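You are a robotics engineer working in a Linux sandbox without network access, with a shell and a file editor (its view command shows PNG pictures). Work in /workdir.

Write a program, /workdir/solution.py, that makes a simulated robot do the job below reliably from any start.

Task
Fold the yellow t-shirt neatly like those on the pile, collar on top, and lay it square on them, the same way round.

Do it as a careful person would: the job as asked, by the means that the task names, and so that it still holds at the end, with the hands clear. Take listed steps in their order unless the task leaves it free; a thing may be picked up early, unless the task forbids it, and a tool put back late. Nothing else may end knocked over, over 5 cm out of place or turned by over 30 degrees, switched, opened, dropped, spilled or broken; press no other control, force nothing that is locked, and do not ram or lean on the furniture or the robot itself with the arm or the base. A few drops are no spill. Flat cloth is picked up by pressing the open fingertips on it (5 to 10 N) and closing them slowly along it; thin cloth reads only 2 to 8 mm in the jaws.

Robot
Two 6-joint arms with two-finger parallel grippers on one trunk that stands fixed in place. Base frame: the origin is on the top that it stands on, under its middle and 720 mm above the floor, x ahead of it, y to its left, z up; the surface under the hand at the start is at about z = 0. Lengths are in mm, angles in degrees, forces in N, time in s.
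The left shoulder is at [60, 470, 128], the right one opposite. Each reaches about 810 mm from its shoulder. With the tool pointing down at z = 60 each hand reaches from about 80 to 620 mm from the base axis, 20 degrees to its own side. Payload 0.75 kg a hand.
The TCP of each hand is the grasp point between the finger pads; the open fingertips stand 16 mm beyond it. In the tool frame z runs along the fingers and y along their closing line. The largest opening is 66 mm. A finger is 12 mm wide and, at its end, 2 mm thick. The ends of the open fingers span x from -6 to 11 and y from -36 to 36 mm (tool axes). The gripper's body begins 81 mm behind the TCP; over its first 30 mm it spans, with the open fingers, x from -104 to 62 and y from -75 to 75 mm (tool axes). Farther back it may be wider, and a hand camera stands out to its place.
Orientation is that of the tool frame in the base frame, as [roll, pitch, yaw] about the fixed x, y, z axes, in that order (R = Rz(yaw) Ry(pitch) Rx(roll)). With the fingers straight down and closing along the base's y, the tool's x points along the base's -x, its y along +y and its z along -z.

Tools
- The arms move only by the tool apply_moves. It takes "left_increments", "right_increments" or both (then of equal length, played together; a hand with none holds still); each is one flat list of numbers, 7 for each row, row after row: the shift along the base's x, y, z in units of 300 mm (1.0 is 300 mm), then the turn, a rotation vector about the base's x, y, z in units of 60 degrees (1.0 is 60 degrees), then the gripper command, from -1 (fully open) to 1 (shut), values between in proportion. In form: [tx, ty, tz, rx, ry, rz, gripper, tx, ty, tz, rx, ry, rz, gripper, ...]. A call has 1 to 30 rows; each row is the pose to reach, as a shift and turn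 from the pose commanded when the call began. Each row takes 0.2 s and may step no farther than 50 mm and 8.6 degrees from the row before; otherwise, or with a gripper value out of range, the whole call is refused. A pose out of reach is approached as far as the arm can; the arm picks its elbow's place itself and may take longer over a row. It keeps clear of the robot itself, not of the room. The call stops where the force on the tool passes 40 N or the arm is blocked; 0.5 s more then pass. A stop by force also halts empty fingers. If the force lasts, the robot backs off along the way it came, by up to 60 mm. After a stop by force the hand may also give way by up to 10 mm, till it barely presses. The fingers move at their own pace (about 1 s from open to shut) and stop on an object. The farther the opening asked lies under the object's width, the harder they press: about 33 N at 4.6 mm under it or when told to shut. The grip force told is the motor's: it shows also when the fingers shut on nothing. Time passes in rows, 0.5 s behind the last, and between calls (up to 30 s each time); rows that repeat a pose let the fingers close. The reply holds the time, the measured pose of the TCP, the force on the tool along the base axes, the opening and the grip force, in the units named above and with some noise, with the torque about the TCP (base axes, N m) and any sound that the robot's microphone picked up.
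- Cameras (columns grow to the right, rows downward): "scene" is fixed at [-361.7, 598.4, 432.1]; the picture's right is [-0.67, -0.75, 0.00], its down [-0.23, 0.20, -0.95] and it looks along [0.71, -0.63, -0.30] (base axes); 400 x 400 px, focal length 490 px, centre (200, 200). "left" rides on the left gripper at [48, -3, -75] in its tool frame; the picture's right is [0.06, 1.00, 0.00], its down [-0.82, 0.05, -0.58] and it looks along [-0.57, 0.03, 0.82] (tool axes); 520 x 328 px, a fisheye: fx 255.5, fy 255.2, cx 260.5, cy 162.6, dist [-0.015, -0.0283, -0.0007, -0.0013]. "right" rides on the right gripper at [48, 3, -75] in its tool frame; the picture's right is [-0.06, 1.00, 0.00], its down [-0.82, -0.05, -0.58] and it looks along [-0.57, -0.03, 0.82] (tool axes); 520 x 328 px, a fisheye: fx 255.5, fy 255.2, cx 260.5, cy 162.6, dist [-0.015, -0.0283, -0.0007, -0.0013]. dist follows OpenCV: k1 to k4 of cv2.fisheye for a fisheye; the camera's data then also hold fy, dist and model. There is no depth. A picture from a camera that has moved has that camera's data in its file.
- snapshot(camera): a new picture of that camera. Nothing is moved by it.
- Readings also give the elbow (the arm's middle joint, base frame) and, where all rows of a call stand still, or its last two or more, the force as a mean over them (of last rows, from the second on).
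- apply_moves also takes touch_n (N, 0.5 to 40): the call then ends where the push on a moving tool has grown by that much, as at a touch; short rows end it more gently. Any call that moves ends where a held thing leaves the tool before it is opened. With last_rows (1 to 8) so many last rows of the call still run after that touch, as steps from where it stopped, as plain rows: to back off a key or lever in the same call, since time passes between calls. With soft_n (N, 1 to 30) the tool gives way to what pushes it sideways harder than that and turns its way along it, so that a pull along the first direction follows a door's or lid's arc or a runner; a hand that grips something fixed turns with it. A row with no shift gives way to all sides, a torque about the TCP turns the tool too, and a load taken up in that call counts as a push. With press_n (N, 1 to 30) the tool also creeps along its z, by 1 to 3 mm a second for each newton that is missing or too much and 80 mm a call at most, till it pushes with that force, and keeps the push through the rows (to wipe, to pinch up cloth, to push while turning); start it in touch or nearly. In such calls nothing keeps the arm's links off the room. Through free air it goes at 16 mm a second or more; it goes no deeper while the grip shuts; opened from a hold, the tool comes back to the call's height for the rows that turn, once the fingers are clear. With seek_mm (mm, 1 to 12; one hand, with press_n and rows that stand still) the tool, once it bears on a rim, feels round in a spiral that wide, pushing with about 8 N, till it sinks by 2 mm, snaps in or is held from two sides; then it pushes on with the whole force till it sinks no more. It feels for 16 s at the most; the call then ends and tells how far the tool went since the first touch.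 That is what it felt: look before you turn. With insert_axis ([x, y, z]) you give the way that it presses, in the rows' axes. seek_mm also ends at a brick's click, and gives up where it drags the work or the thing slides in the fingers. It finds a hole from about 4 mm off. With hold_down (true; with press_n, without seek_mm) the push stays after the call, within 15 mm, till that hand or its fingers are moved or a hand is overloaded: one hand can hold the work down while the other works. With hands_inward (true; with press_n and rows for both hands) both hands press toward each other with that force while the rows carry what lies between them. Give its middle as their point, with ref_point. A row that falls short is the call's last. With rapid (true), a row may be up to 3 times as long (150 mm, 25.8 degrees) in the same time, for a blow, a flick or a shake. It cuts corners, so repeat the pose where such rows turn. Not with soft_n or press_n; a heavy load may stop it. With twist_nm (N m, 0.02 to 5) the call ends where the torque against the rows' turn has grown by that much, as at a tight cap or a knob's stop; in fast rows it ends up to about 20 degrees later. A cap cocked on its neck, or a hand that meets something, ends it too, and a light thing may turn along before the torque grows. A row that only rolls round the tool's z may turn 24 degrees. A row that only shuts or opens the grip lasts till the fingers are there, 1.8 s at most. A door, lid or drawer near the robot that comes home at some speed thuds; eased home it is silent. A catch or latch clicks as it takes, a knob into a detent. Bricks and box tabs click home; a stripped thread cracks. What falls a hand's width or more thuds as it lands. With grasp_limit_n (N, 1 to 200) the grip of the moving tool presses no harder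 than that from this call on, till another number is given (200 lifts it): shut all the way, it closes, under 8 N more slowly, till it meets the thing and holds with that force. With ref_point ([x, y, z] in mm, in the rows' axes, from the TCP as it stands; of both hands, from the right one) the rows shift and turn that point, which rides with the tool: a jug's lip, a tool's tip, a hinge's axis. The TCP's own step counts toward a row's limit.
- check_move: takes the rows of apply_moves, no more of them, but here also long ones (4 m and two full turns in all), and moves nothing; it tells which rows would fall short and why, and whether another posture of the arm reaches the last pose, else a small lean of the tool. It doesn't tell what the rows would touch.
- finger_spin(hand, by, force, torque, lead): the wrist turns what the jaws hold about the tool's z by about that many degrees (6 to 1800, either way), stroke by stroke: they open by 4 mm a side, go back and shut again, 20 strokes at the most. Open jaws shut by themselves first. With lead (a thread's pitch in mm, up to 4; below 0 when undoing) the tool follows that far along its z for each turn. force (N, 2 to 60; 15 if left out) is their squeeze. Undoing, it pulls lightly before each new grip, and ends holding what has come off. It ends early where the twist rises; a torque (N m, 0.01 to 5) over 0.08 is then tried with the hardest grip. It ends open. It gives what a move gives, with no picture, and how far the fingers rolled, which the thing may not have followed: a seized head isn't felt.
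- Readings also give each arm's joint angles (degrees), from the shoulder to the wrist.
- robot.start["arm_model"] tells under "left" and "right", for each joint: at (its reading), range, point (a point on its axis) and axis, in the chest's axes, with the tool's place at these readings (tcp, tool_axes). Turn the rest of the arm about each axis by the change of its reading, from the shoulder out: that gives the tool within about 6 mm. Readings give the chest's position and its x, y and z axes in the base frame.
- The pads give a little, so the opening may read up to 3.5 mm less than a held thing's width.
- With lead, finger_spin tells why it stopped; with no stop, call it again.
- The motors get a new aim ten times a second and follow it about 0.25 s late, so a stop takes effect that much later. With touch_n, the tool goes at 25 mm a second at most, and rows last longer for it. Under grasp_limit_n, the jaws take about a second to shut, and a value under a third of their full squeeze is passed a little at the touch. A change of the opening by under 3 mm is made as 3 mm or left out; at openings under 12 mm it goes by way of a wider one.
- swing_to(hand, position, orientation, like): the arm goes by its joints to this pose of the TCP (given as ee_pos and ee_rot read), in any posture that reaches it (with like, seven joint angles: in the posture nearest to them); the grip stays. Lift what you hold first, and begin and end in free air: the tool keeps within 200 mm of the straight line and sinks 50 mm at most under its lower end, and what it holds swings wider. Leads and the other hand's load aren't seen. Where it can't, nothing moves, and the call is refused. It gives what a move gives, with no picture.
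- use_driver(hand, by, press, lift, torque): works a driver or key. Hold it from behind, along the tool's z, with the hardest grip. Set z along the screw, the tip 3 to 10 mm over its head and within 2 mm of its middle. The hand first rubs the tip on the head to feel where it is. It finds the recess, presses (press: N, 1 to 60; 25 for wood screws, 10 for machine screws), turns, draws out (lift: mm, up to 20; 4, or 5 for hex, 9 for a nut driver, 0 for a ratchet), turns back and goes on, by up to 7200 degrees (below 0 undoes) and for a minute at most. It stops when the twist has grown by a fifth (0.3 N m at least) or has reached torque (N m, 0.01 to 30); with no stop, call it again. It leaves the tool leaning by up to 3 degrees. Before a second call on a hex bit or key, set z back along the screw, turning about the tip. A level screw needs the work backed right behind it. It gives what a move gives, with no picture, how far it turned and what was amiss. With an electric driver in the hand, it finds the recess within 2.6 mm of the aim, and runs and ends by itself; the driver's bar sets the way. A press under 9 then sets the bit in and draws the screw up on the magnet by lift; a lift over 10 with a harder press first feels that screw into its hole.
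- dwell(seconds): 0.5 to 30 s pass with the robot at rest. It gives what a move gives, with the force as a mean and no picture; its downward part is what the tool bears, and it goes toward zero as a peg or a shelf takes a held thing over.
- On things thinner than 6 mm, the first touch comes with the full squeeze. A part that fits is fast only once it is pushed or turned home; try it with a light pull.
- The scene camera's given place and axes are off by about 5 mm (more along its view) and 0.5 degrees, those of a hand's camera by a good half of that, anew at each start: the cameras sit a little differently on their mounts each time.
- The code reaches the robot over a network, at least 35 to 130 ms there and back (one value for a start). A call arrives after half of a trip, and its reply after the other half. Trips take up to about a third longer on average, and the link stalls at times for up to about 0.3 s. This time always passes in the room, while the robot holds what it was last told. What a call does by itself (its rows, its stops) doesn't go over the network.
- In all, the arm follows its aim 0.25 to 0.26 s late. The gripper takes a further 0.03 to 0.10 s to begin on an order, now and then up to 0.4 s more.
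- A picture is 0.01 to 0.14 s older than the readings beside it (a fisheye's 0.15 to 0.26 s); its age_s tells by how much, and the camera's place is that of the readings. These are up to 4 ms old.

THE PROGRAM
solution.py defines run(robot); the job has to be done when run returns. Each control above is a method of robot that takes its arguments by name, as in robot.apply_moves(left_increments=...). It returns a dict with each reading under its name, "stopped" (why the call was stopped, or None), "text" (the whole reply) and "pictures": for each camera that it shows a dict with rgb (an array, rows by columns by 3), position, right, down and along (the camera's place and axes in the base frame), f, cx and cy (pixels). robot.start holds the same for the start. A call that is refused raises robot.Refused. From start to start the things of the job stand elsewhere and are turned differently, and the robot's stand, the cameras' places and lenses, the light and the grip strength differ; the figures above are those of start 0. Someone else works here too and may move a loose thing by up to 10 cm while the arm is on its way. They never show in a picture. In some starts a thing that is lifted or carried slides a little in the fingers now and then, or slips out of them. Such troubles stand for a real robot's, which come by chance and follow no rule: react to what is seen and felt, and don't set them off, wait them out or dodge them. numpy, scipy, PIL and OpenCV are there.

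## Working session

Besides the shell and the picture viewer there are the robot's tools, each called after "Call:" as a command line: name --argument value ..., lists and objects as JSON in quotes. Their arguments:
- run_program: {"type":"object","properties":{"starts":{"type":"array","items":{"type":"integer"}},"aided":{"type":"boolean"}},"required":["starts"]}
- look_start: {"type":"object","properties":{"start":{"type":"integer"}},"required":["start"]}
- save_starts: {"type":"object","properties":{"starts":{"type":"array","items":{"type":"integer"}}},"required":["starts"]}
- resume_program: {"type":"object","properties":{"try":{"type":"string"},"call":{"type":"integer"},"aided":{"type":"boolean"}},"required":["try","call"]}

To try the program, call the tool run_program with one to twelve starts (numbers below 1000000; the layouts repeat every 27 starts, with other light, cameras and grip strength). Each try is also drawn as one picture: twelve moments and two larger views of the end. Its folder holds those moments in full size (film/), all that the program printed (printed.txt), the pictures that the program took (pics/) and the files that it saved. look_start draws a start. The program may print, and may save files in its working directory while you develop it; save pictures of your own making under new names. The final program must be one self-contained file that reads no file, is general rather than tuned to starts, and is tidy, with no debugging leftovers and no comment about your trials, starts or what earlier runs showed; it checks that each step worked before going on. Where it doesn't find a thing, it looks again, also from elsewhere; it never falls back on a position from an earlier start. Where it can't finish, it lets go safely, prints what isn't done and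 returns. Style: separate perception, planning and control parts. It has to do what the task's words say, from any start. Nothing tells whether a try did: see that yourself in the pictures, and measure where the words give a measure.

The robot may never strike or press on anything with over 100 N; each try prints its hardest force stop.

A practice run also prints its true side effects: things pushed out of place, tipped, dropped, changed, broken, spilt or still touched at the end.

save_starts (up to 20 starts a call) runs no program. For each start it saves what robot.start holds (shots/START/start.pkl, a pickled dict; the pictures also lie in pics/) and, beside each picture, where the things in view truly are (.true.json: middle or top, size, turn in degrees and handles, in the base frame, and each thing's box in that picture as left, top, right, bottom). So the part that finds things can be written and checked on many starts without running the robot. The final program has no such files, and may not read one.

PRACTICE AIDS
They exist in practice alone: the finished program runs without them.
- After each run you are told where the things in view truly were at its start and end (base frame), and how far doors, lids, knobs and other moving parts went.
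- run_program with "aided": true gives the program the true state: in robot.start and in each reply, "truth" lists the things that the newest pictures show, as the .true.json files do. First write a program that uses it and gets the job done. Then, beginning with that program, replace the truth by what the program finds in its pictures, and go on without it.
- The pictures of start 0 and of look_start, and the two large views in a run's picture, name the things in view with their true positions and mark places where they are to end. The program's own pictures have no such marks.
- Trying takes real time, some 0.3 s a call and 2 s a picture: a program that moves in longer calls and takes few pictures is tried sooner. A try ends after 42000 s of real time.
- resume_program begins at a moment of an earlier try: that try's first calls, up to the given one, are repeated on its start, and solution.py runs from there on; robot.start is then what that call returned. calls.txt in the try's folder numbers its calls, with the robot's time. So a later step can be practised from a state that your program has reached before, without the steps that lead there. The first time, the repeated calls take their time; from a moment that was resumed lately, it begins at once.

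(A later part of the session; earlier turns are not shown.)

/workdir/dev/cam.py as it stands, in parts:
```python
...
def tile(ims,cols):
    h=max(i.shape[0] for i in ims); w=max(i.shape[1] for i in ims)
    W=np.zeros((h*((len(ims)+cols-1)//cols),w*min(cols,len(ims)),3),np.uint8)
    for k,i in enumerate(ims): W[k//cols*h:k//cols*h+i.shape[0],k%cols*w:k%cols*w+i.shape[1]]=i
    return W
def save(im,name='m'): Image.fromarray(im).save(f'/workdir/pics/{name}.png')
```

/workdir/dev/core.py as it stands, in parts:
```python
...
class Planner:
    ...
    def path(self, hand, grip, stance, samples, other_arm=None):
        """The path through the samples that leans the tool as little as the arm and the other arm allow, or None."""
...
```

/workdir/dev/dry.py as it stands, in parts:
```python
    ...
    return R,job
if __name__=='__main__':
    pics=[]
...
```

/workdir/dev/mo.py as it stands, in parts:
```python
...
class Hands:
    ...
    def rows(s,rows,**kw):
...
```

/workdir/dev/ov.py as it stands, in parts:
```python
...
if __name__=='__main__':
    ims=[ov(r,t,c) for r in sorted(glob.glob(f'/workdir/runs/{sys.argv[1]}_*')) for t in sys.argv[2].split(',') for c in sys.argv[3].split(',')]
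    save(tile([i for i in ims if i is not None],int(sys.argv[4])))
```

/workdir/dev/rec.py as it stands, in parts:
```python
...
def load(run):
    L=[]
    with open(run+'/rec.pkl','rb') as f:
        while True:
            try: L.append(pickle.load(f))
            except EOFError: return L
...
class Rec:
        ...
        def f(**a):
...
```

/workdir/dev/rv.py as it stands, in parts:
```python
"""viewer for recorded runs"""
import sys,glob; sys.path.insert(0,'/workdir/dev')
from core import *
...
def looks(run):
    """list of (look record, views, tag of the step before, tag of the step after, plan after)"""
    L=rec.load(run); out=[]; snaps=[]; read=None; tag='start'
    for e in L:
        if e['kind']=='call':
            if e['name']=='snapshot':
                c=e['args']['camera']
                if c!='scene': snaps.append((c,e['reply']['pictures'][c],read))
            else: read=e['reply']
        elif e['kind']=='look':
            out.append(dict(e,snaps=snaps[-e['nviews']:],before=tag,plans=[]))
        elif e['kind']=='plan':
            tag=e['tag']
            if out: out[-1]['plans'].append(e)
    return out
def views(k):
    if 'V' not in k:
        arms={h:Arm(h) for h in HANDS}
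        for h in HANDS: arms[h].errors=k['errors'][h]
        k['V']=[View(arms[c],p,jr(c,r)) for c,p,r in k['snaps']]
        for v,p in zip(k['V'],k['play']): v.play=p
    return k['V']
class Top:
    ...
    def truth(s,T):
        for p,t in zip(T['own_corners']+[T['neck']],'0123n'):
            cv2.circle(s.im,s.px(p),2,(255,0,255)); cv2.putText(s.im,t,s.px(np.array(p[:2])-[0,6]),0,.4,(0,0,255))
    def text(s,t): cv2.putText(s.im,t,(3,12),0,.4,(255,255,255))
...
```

View /workdir/pics/a.png

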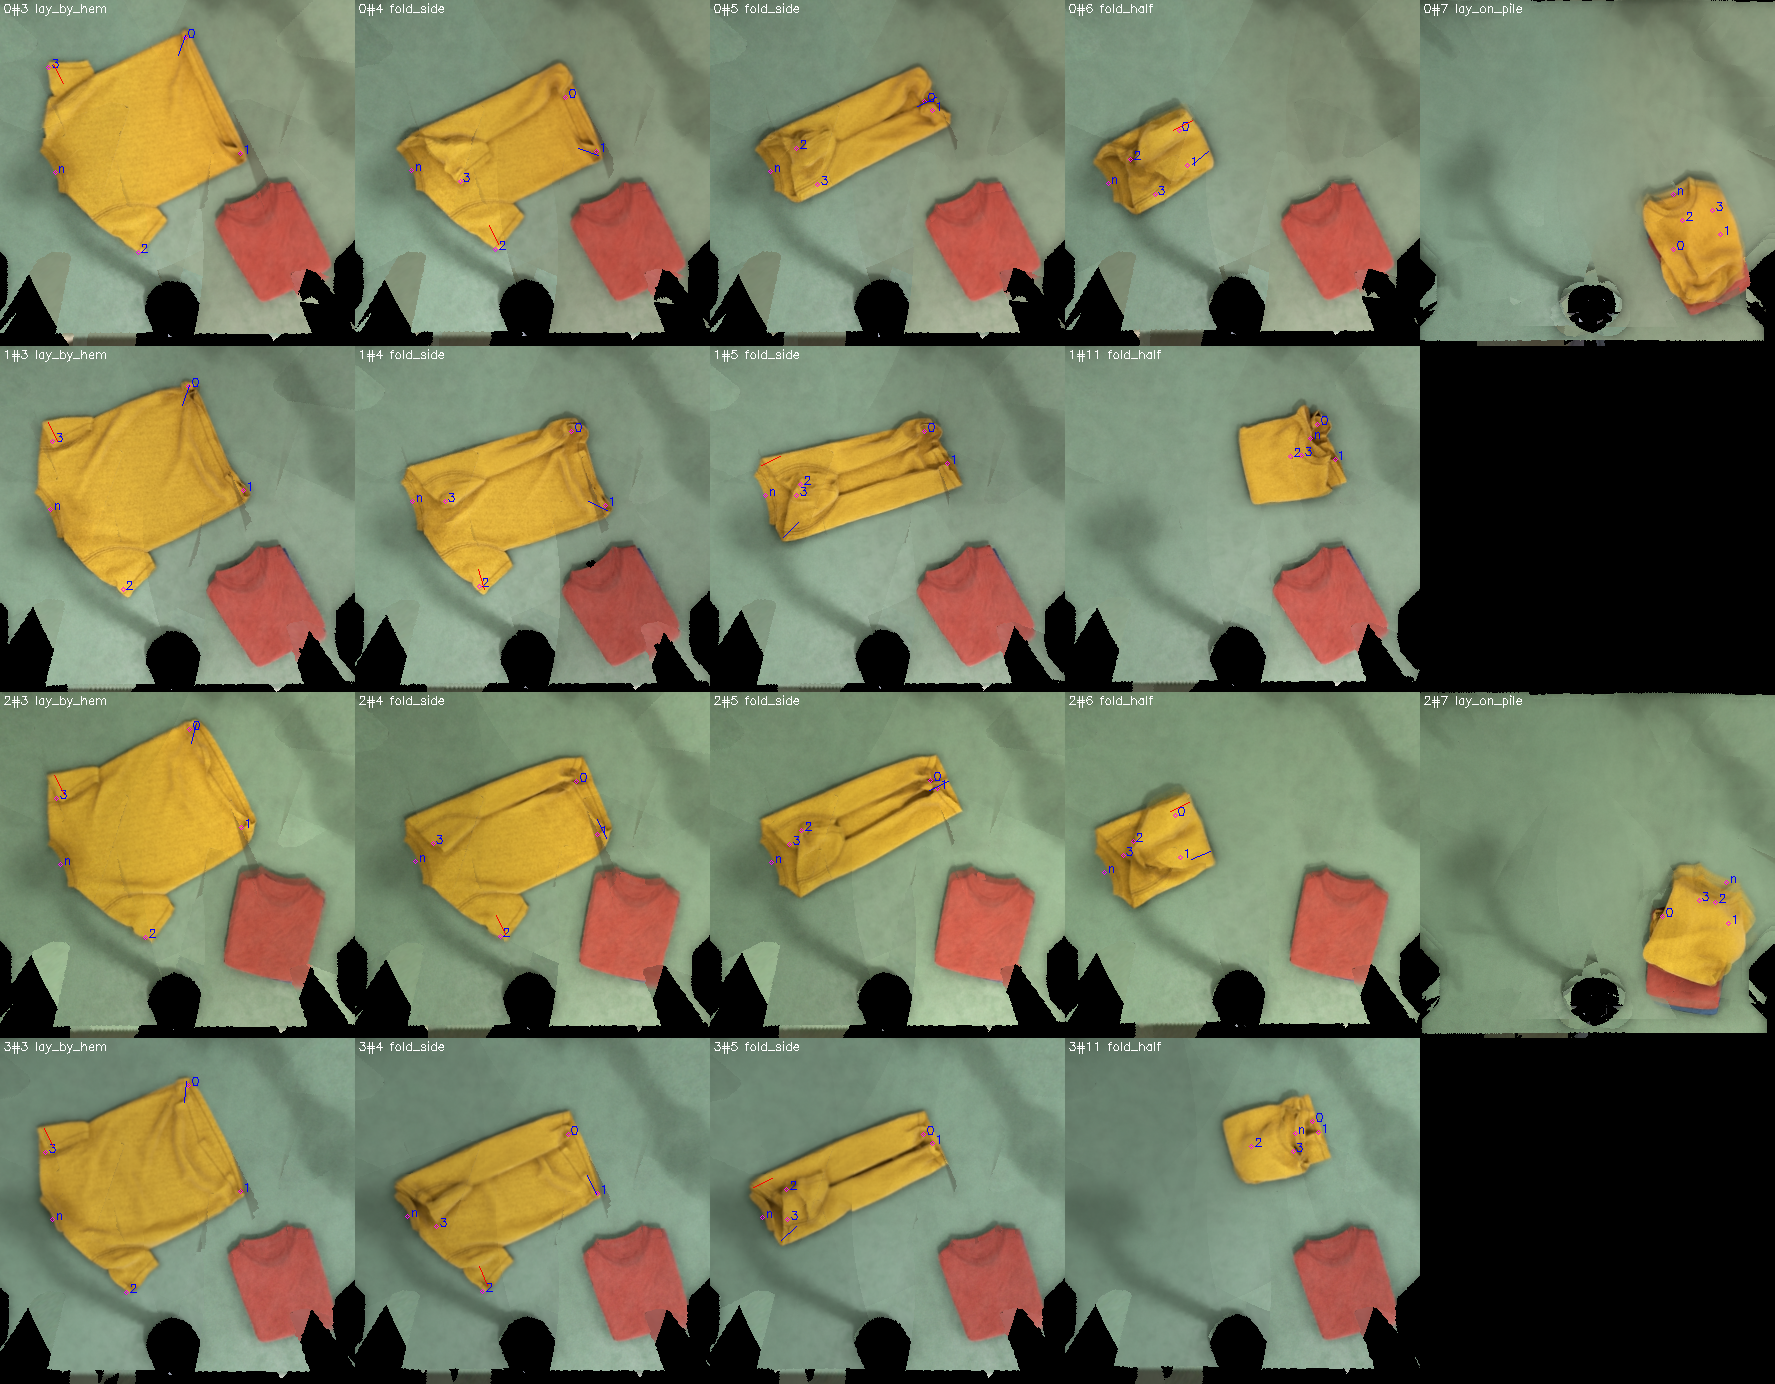

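View /workdir/pics/b.png

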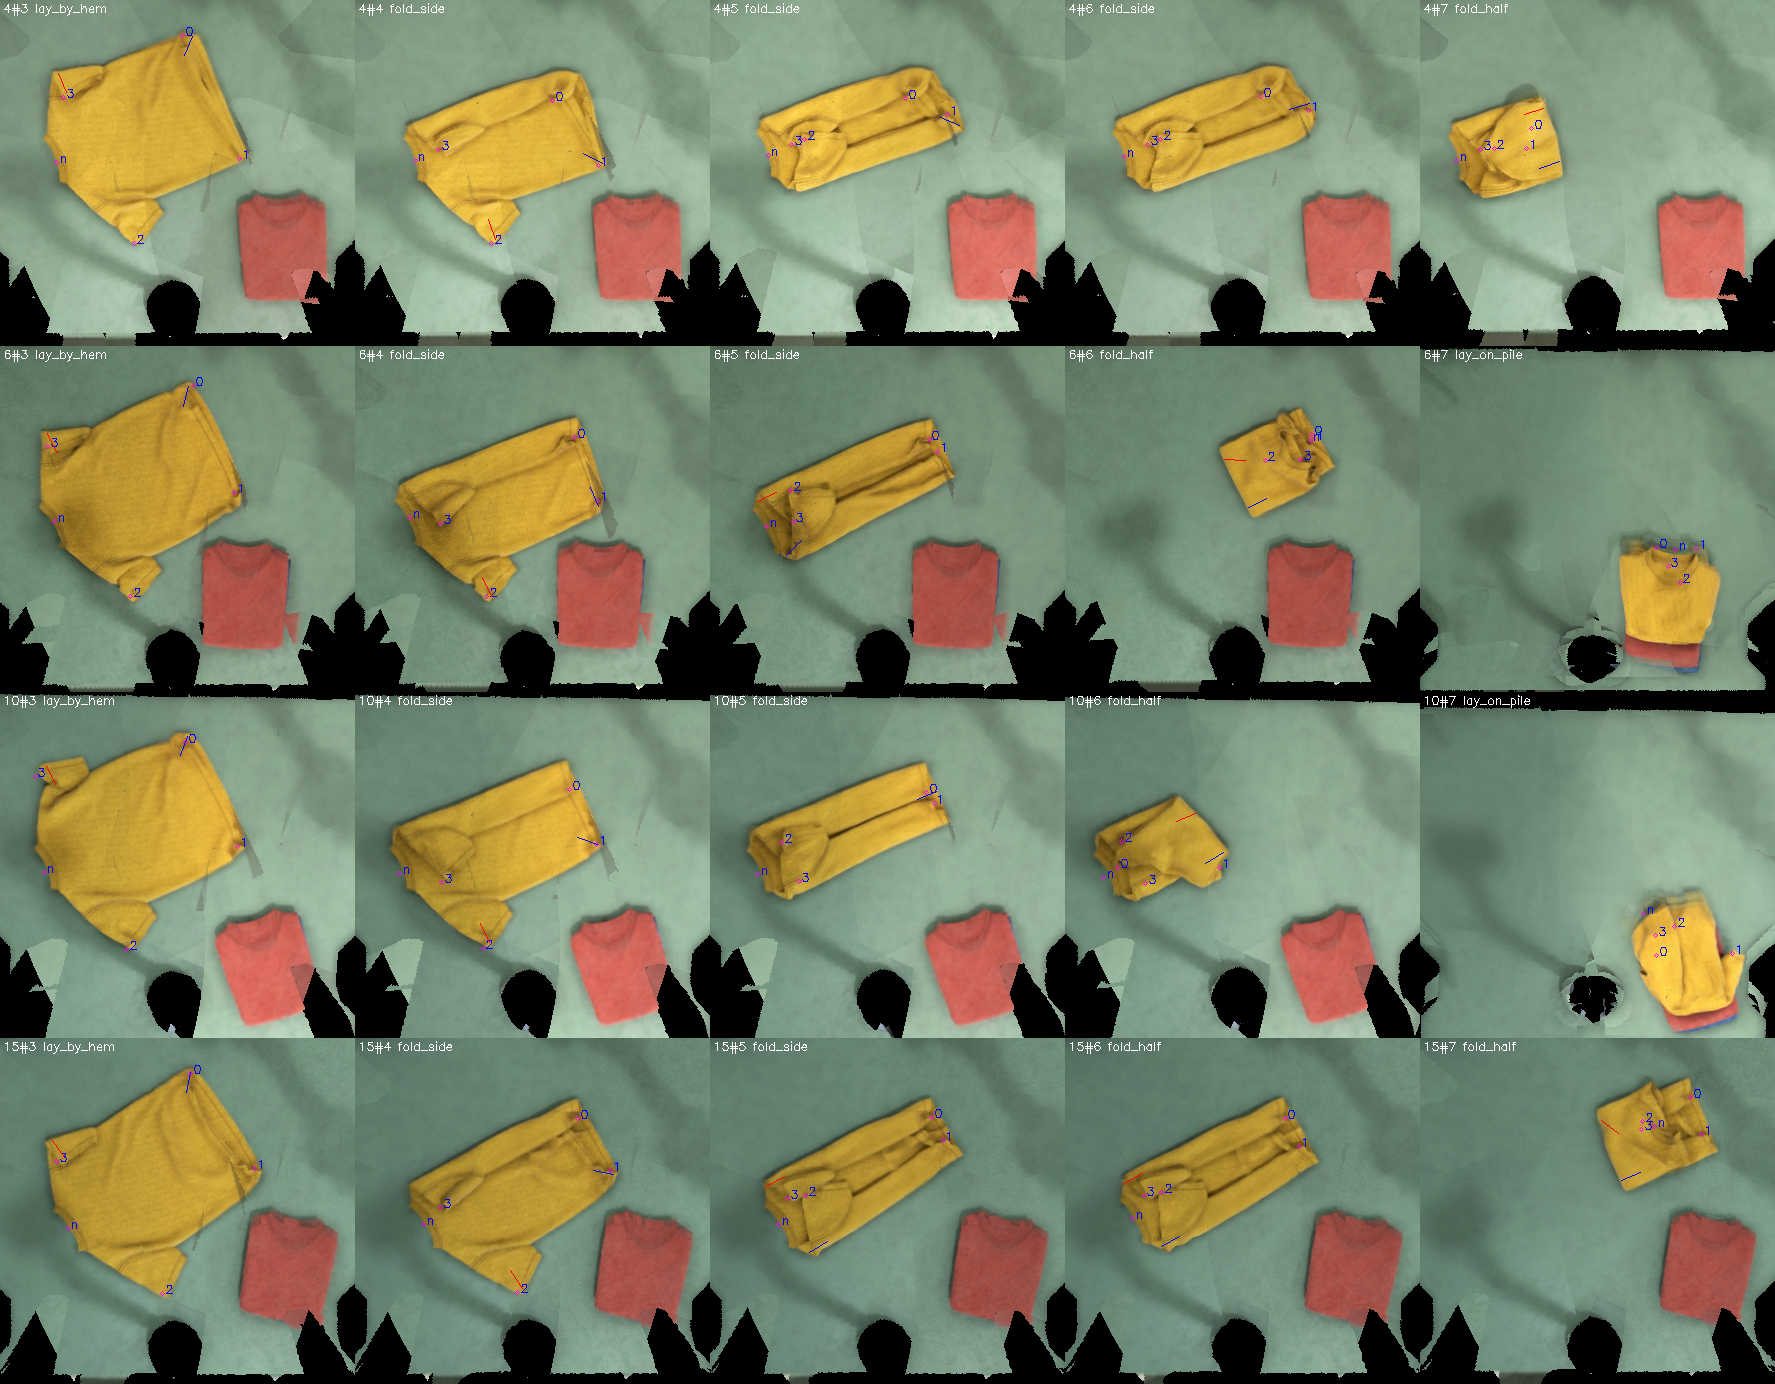

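View /workdir/pics/c.png

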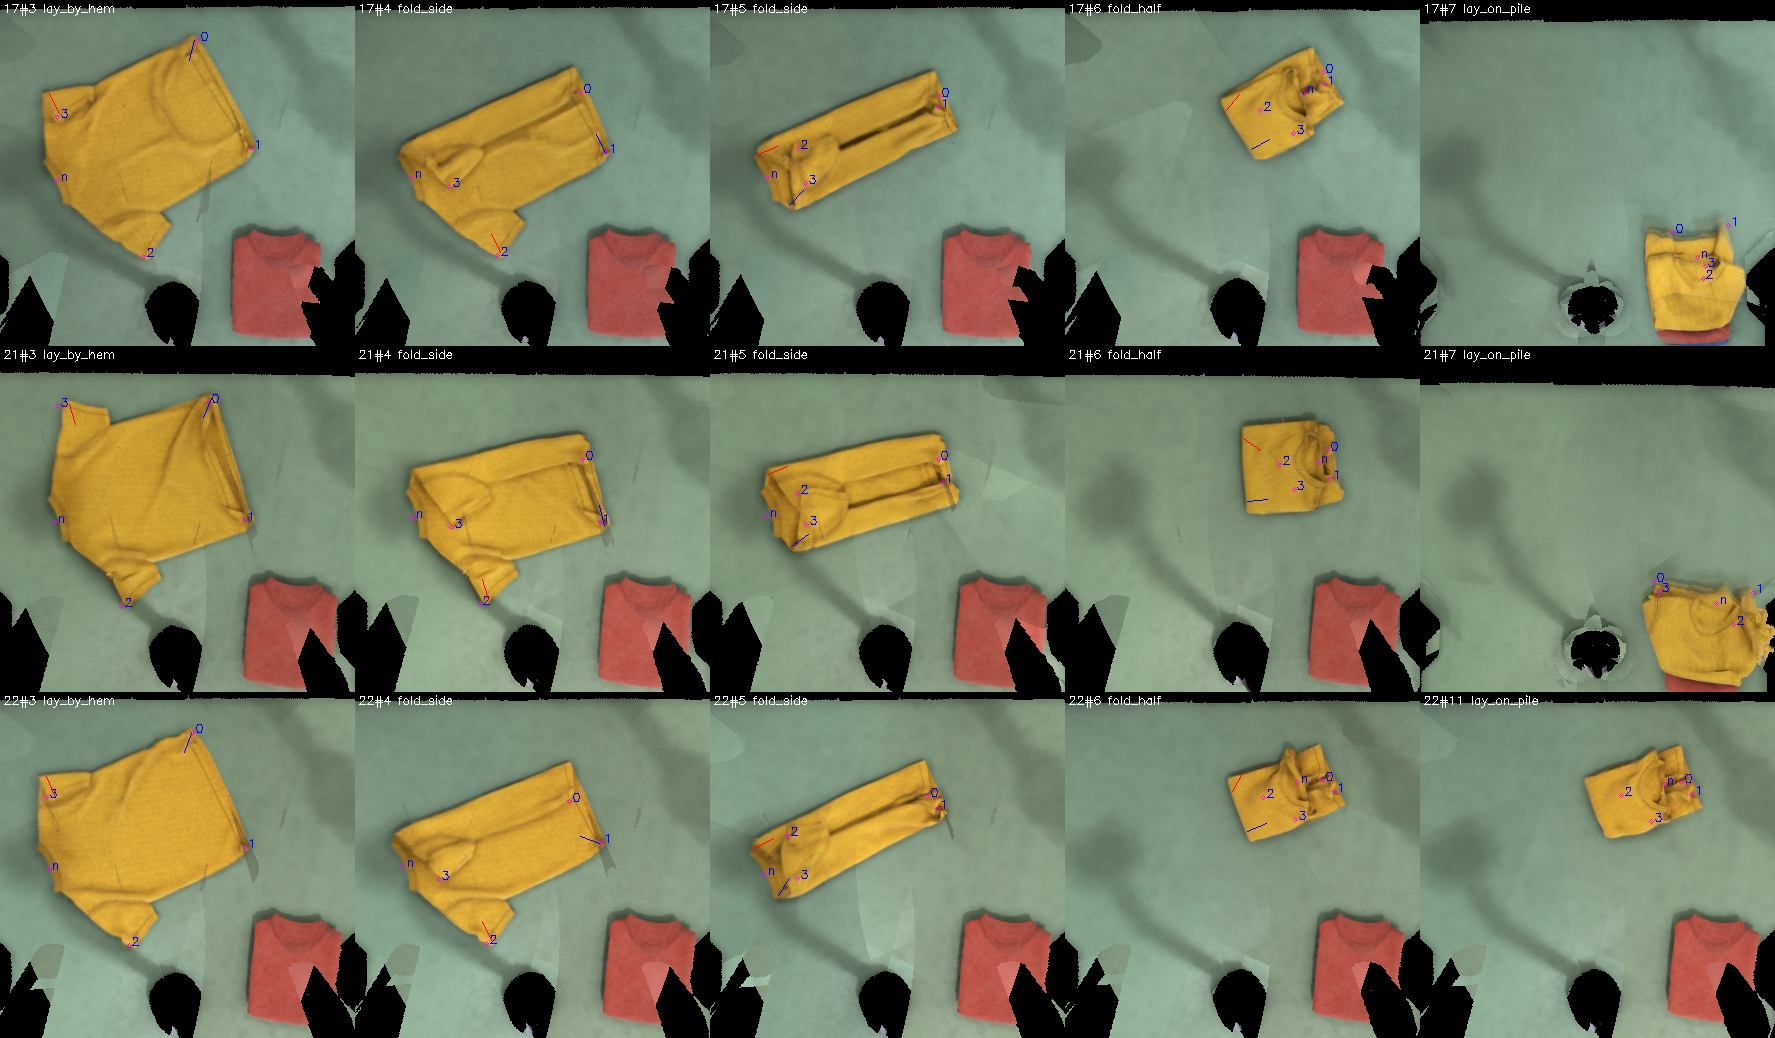

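```bash
cd /workdir/dev && cat > /tmp/sq.py <<'E'
import sys; sys.path.insert(0,'/workdir/dev')
from rv import *
def seq(run,tags,name,cams=('scene','left','right'),cols=5,scale=.7):
    L=rec.load(run); rows={c:[] for c in cams}
    shut=False; 
    for i,e in enumerate(L):
        if e['kind']=='call' and e['name']=='snapshot' and e['tag'] in tags and e['args']['camera']=='scene':
            group=[e]+[f for f in L[i+1:i+3] if f['kind']=='call' and f['name']=='snapshot' and f['args']['camera']!='scene']
            ims=[]
            for c in cams:
                g=[f for f in group if f['args']['camera']==c]
                im=g[0]['reply']['pictures'][c]['rgb'] if g else np.zeros((328,520,3),np.uint8)
                if c=='scene': im=cv2.resize(im[110:330,40:390],(520,328))
                im=np.ascontiguousarray(im); cv2.putText(im,f"{e['n']} {e['tag']} {c}",(3,14),0,.5,(255,255,255)); ims.append(im)
            rows[cams[0]].append(cv2.resize(np.vstack(ims),None,fx=scale,fy=scale,interpolation=cv2.INTER_AREA))
    save(tile(rows[cams[0]],cols),name)
if __name__=='__main__': seq(f'/workdir/runs/{sys.argv[1]}',sys.argv[2].split(','),sys.argv[3])
E
python3 /tmp/sq.py 020_start6 fold_half,lay_on_pile a; python3 /tmp/sq.py 020_start0 fold_half,lay_on_pile b; grep -A22 "STEP fold_half" ../runs/020_start6/log.txt | cut -c1-170
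```

```text
STEP fold_half call 215 real 2847
VARIANT half ('collar', 0.0)
 strip [368.6  64.4 115.9 174.  436.9]
  shift [3.5 2.3]
  shift [-2.8  4.4]
  [219] t=261.4 real 28 l [354.4 268.   19.9] F[-0.9  0.7 14.1] w45.6 r [213.6 218.6  27. ] F[-0.5 -9.6  9.6] w46.1 
  [220] t=263.0 real 64 l [363.6 252.8  19.6] F[-3.9  3.4 14.7] w5.1 r [220.5 210.6  27.1] F[2.6 9.5 9.8] w3.8 
  [224] t=263.9 real 29 l [363.6 252.7  19.6] F[-3.6  3.5 15.5] w5.1 r [220.5 210.6  27.1] F[1.4 9.6 9.4] w3.8 
  [228] t=266.6 real 215 l [441.   75.4  96.1] F[-3.1  2.7  0.8] w1.2 r [316.9  11.6  86.6] F[ 3.2  7.3 -0.9] w3.6 
  [232] t=269.0 real 228 l [ 536.8 -111.3   33.7] F[-6.5  7.2  7.8] w1.3 r [ 409.2 -170.6   36.9] F[0.8 0.4 1.9] w3.6 
  [236] t=270.9 real 68 l [ 533.8 -112.    67. ] F[ 5.4 -6.  -2.4] w46.3 r [ 406.1 -175.8   86.1] F[ 0.2  0.3 -2.4] w46.1 
STEP lay_on_pile call 248 real 3624
VARIANT drag 75.0
 packet [426.1 -86.7 297.1 174.7 211.8]
  shift [ 2.2 -2.1]
  shift [-2.7  1.7]
  [252] t=290.1 real 37 l [442.1  14.3  22.6] F[ 2.7 -2.3 13.6] w45.6 r [316.4 -11.9  28.3] F[-0.2 -1.2 10.5] w46.1 
  [253] t=291.3 real 43 l [445.8  -8.2  43.3] F[-3.8  6.  11. ] w5.5 r [318.9 -20.4  27.7] F[1.4 5.8 8.2] w3.9 
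  [257] t=292.1 real 27 l [440.4  -6.5  39.3] F[-10.7  13.7   6.1] w5.3 r [318.9 -20.6  27.8] F[0.6 5.5 9.1] w3.9 
  [261] t=295.5 real 122 l [ 296.3 -103.8  273.4] F[-2.7  7.6 -4.1] w4.5 r [ 296.8 -215.5  282.9] F[2.9 4.3 2.2] w3.2 
  [265] t=297.0 real 60 l [ 208.3 -108.5  174. ] F[-0.9  4.1 -0.9] w4.3 r [ 205.8 -218.4  183.7] F[1.5 4.1 2. ] w3.2 
  [269] t=299.3 real 97 l [  47.3 -112.5   63.3] F[ 2.9 -7.7  6.4] w4.2 r [  33.4 -215.4   74.6] F[1.9 0.5 3.3] w3.2 
  [273] t=301.0 real 63 l [  31.6 -108.2  122.9] F[-0.7  7.5 -1.2] w45.8 r [  35.3 -218.1  131.2] F[ 0.6  0.5 -2.7] w45.8 
```

View /workdir/pics/a.png

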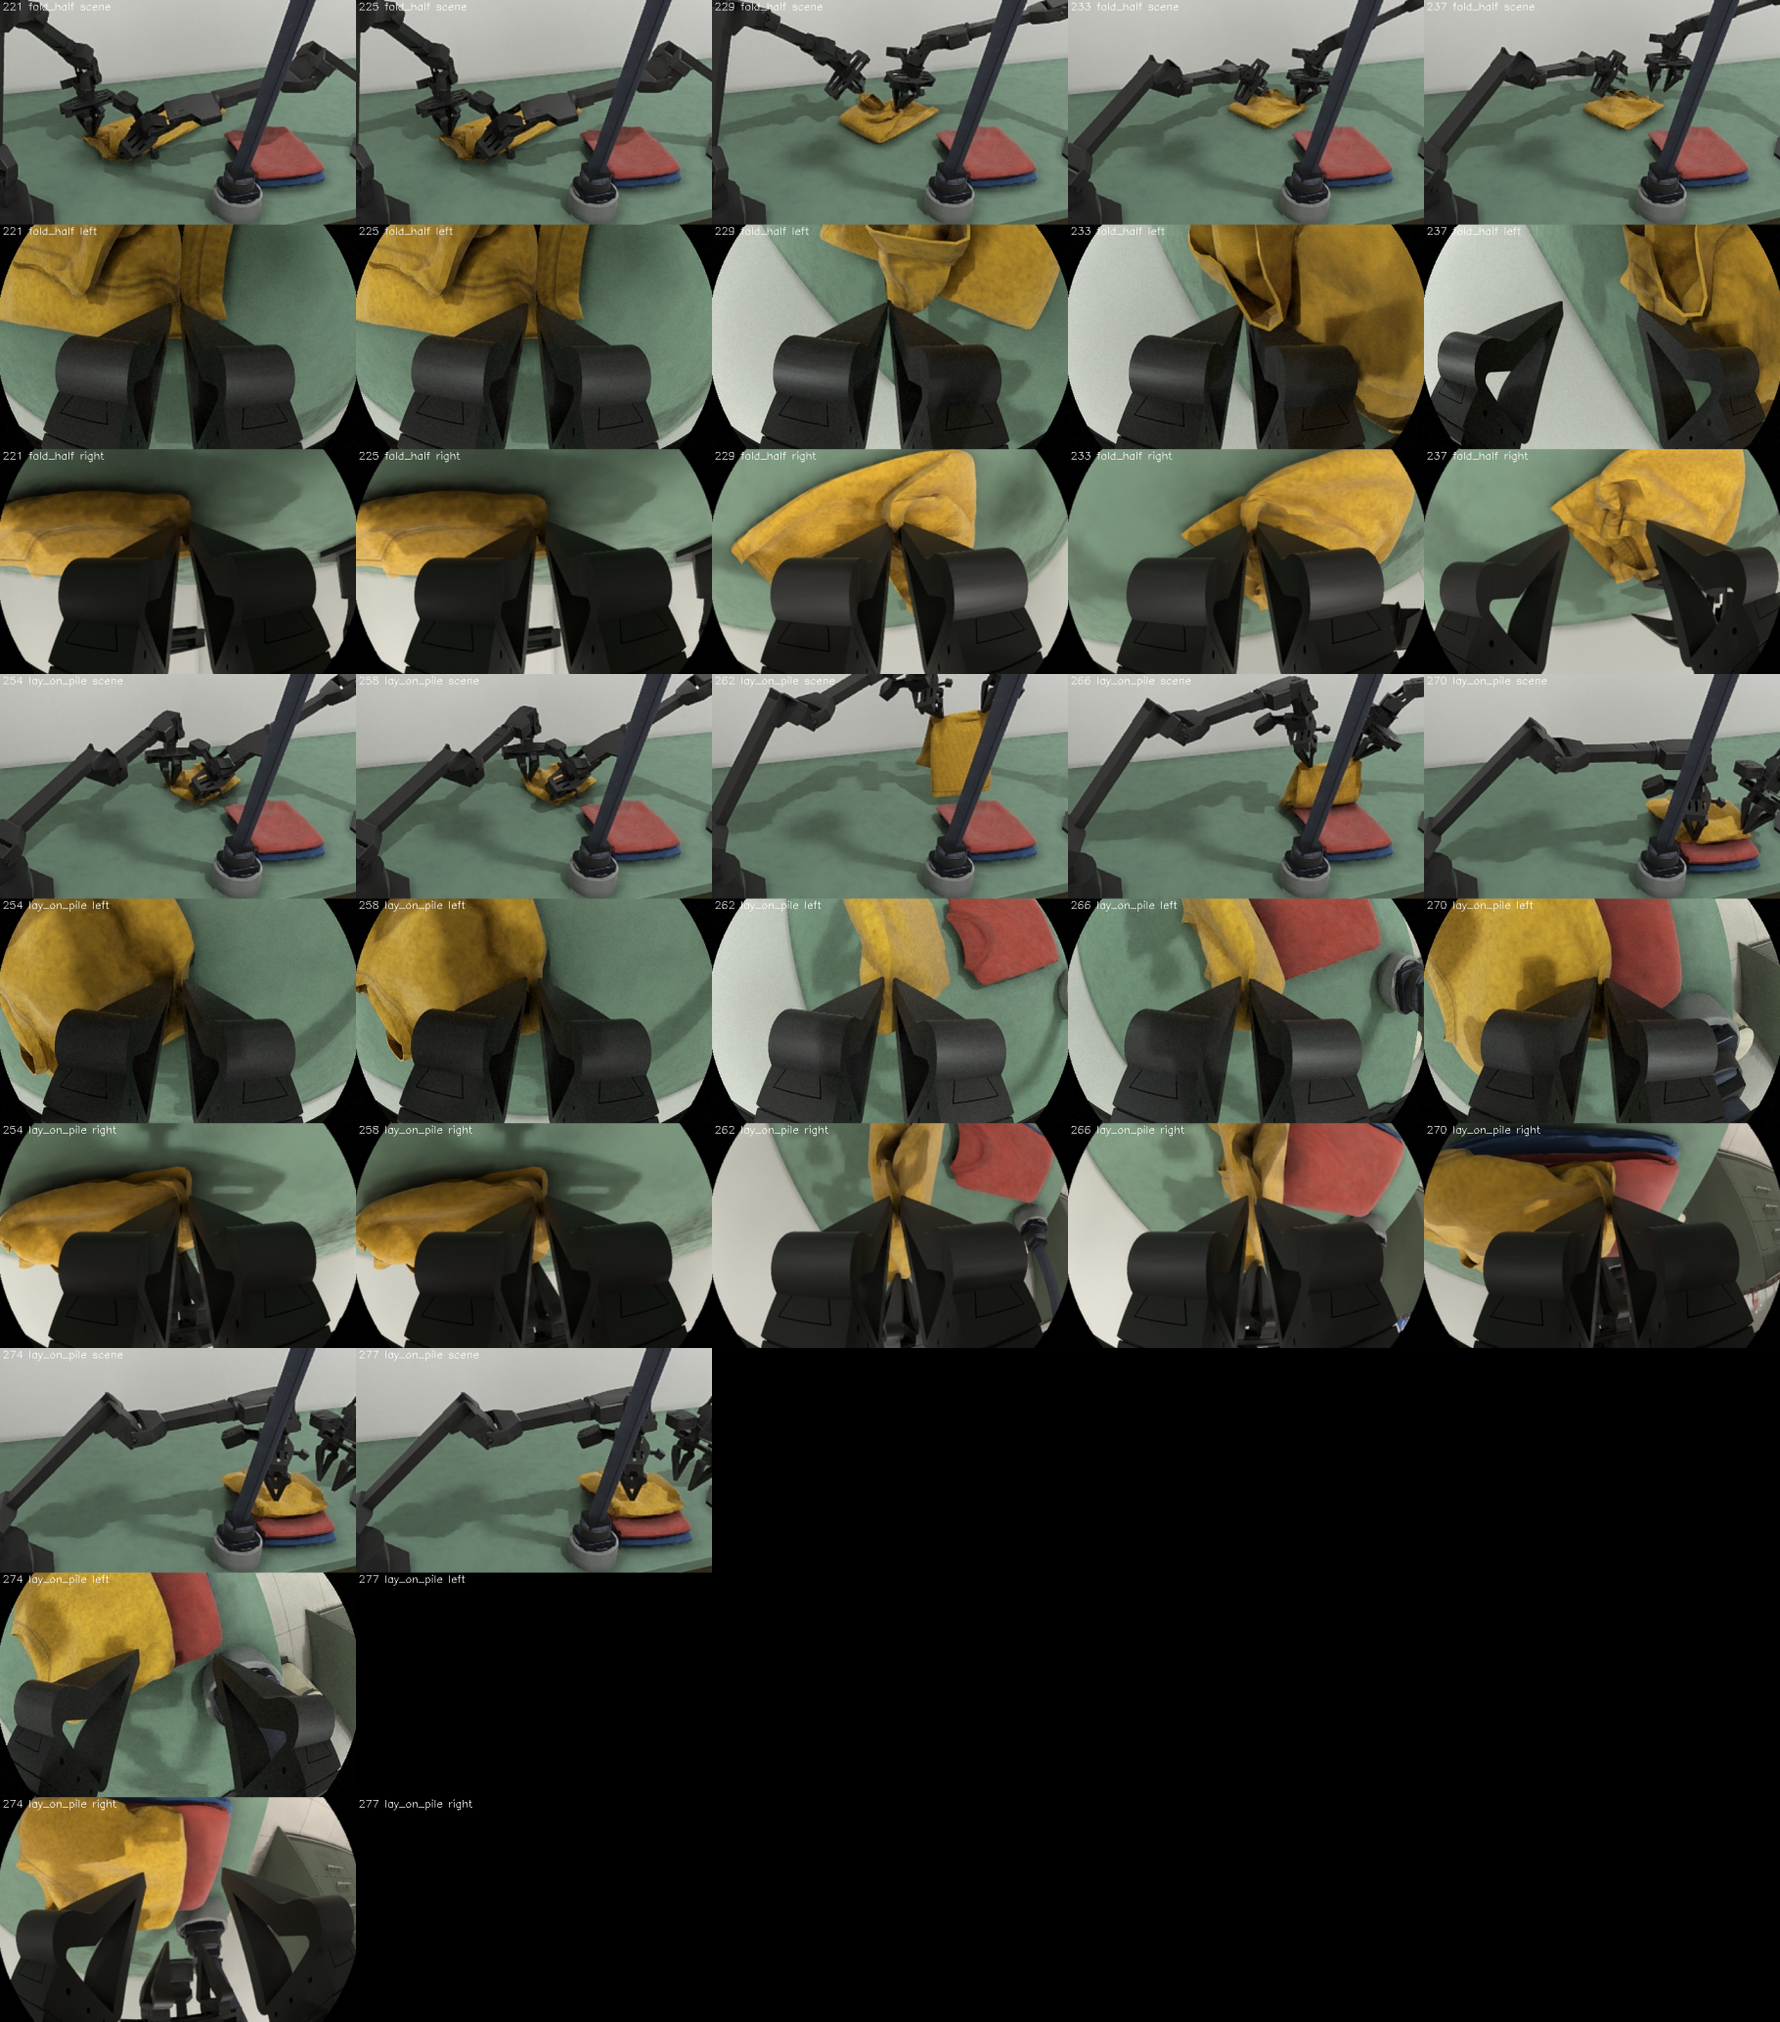

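```bash
cd /workdir/dev && cat >> rv.py <<'E'
def zoom(n,items,cols,name='a',half=160,res=.9,power=3):
    """items: (start, tag): the first look after the last step with that tag, centred on the shirt"""
    ims=[]
    for s,tag in items:
        K=[k for k in looks(f'/workdir/runs/{n:03d}_start{s}') if k['before']==tag]
        if not K: continue
        k=K[-1]; c=k['points'].mean(0)
        t=Top(views(k),k['height'],x=(c[0]-half,c[0]+half),y=(c[1]-half,c[1]+half),res=res,power=power)
        t.im=t.im[:int(2*half/res),:int(2*half/res)].copy()
        if k['truth']: t.truth(k['truth'])
        t.text(f'{s} {tag}'); ims.append(t.im)
    save(tile(ims,cols),name)
E
python3 -c "
from rv import *
zoom(20,[(s,'fold_half') for s in (1,3,6,15,17,21,22,0,2,4)]+[(s,'lay_on_pile') for s in (0,2,6,15,17)],5)"
```

```text
(no output)
```

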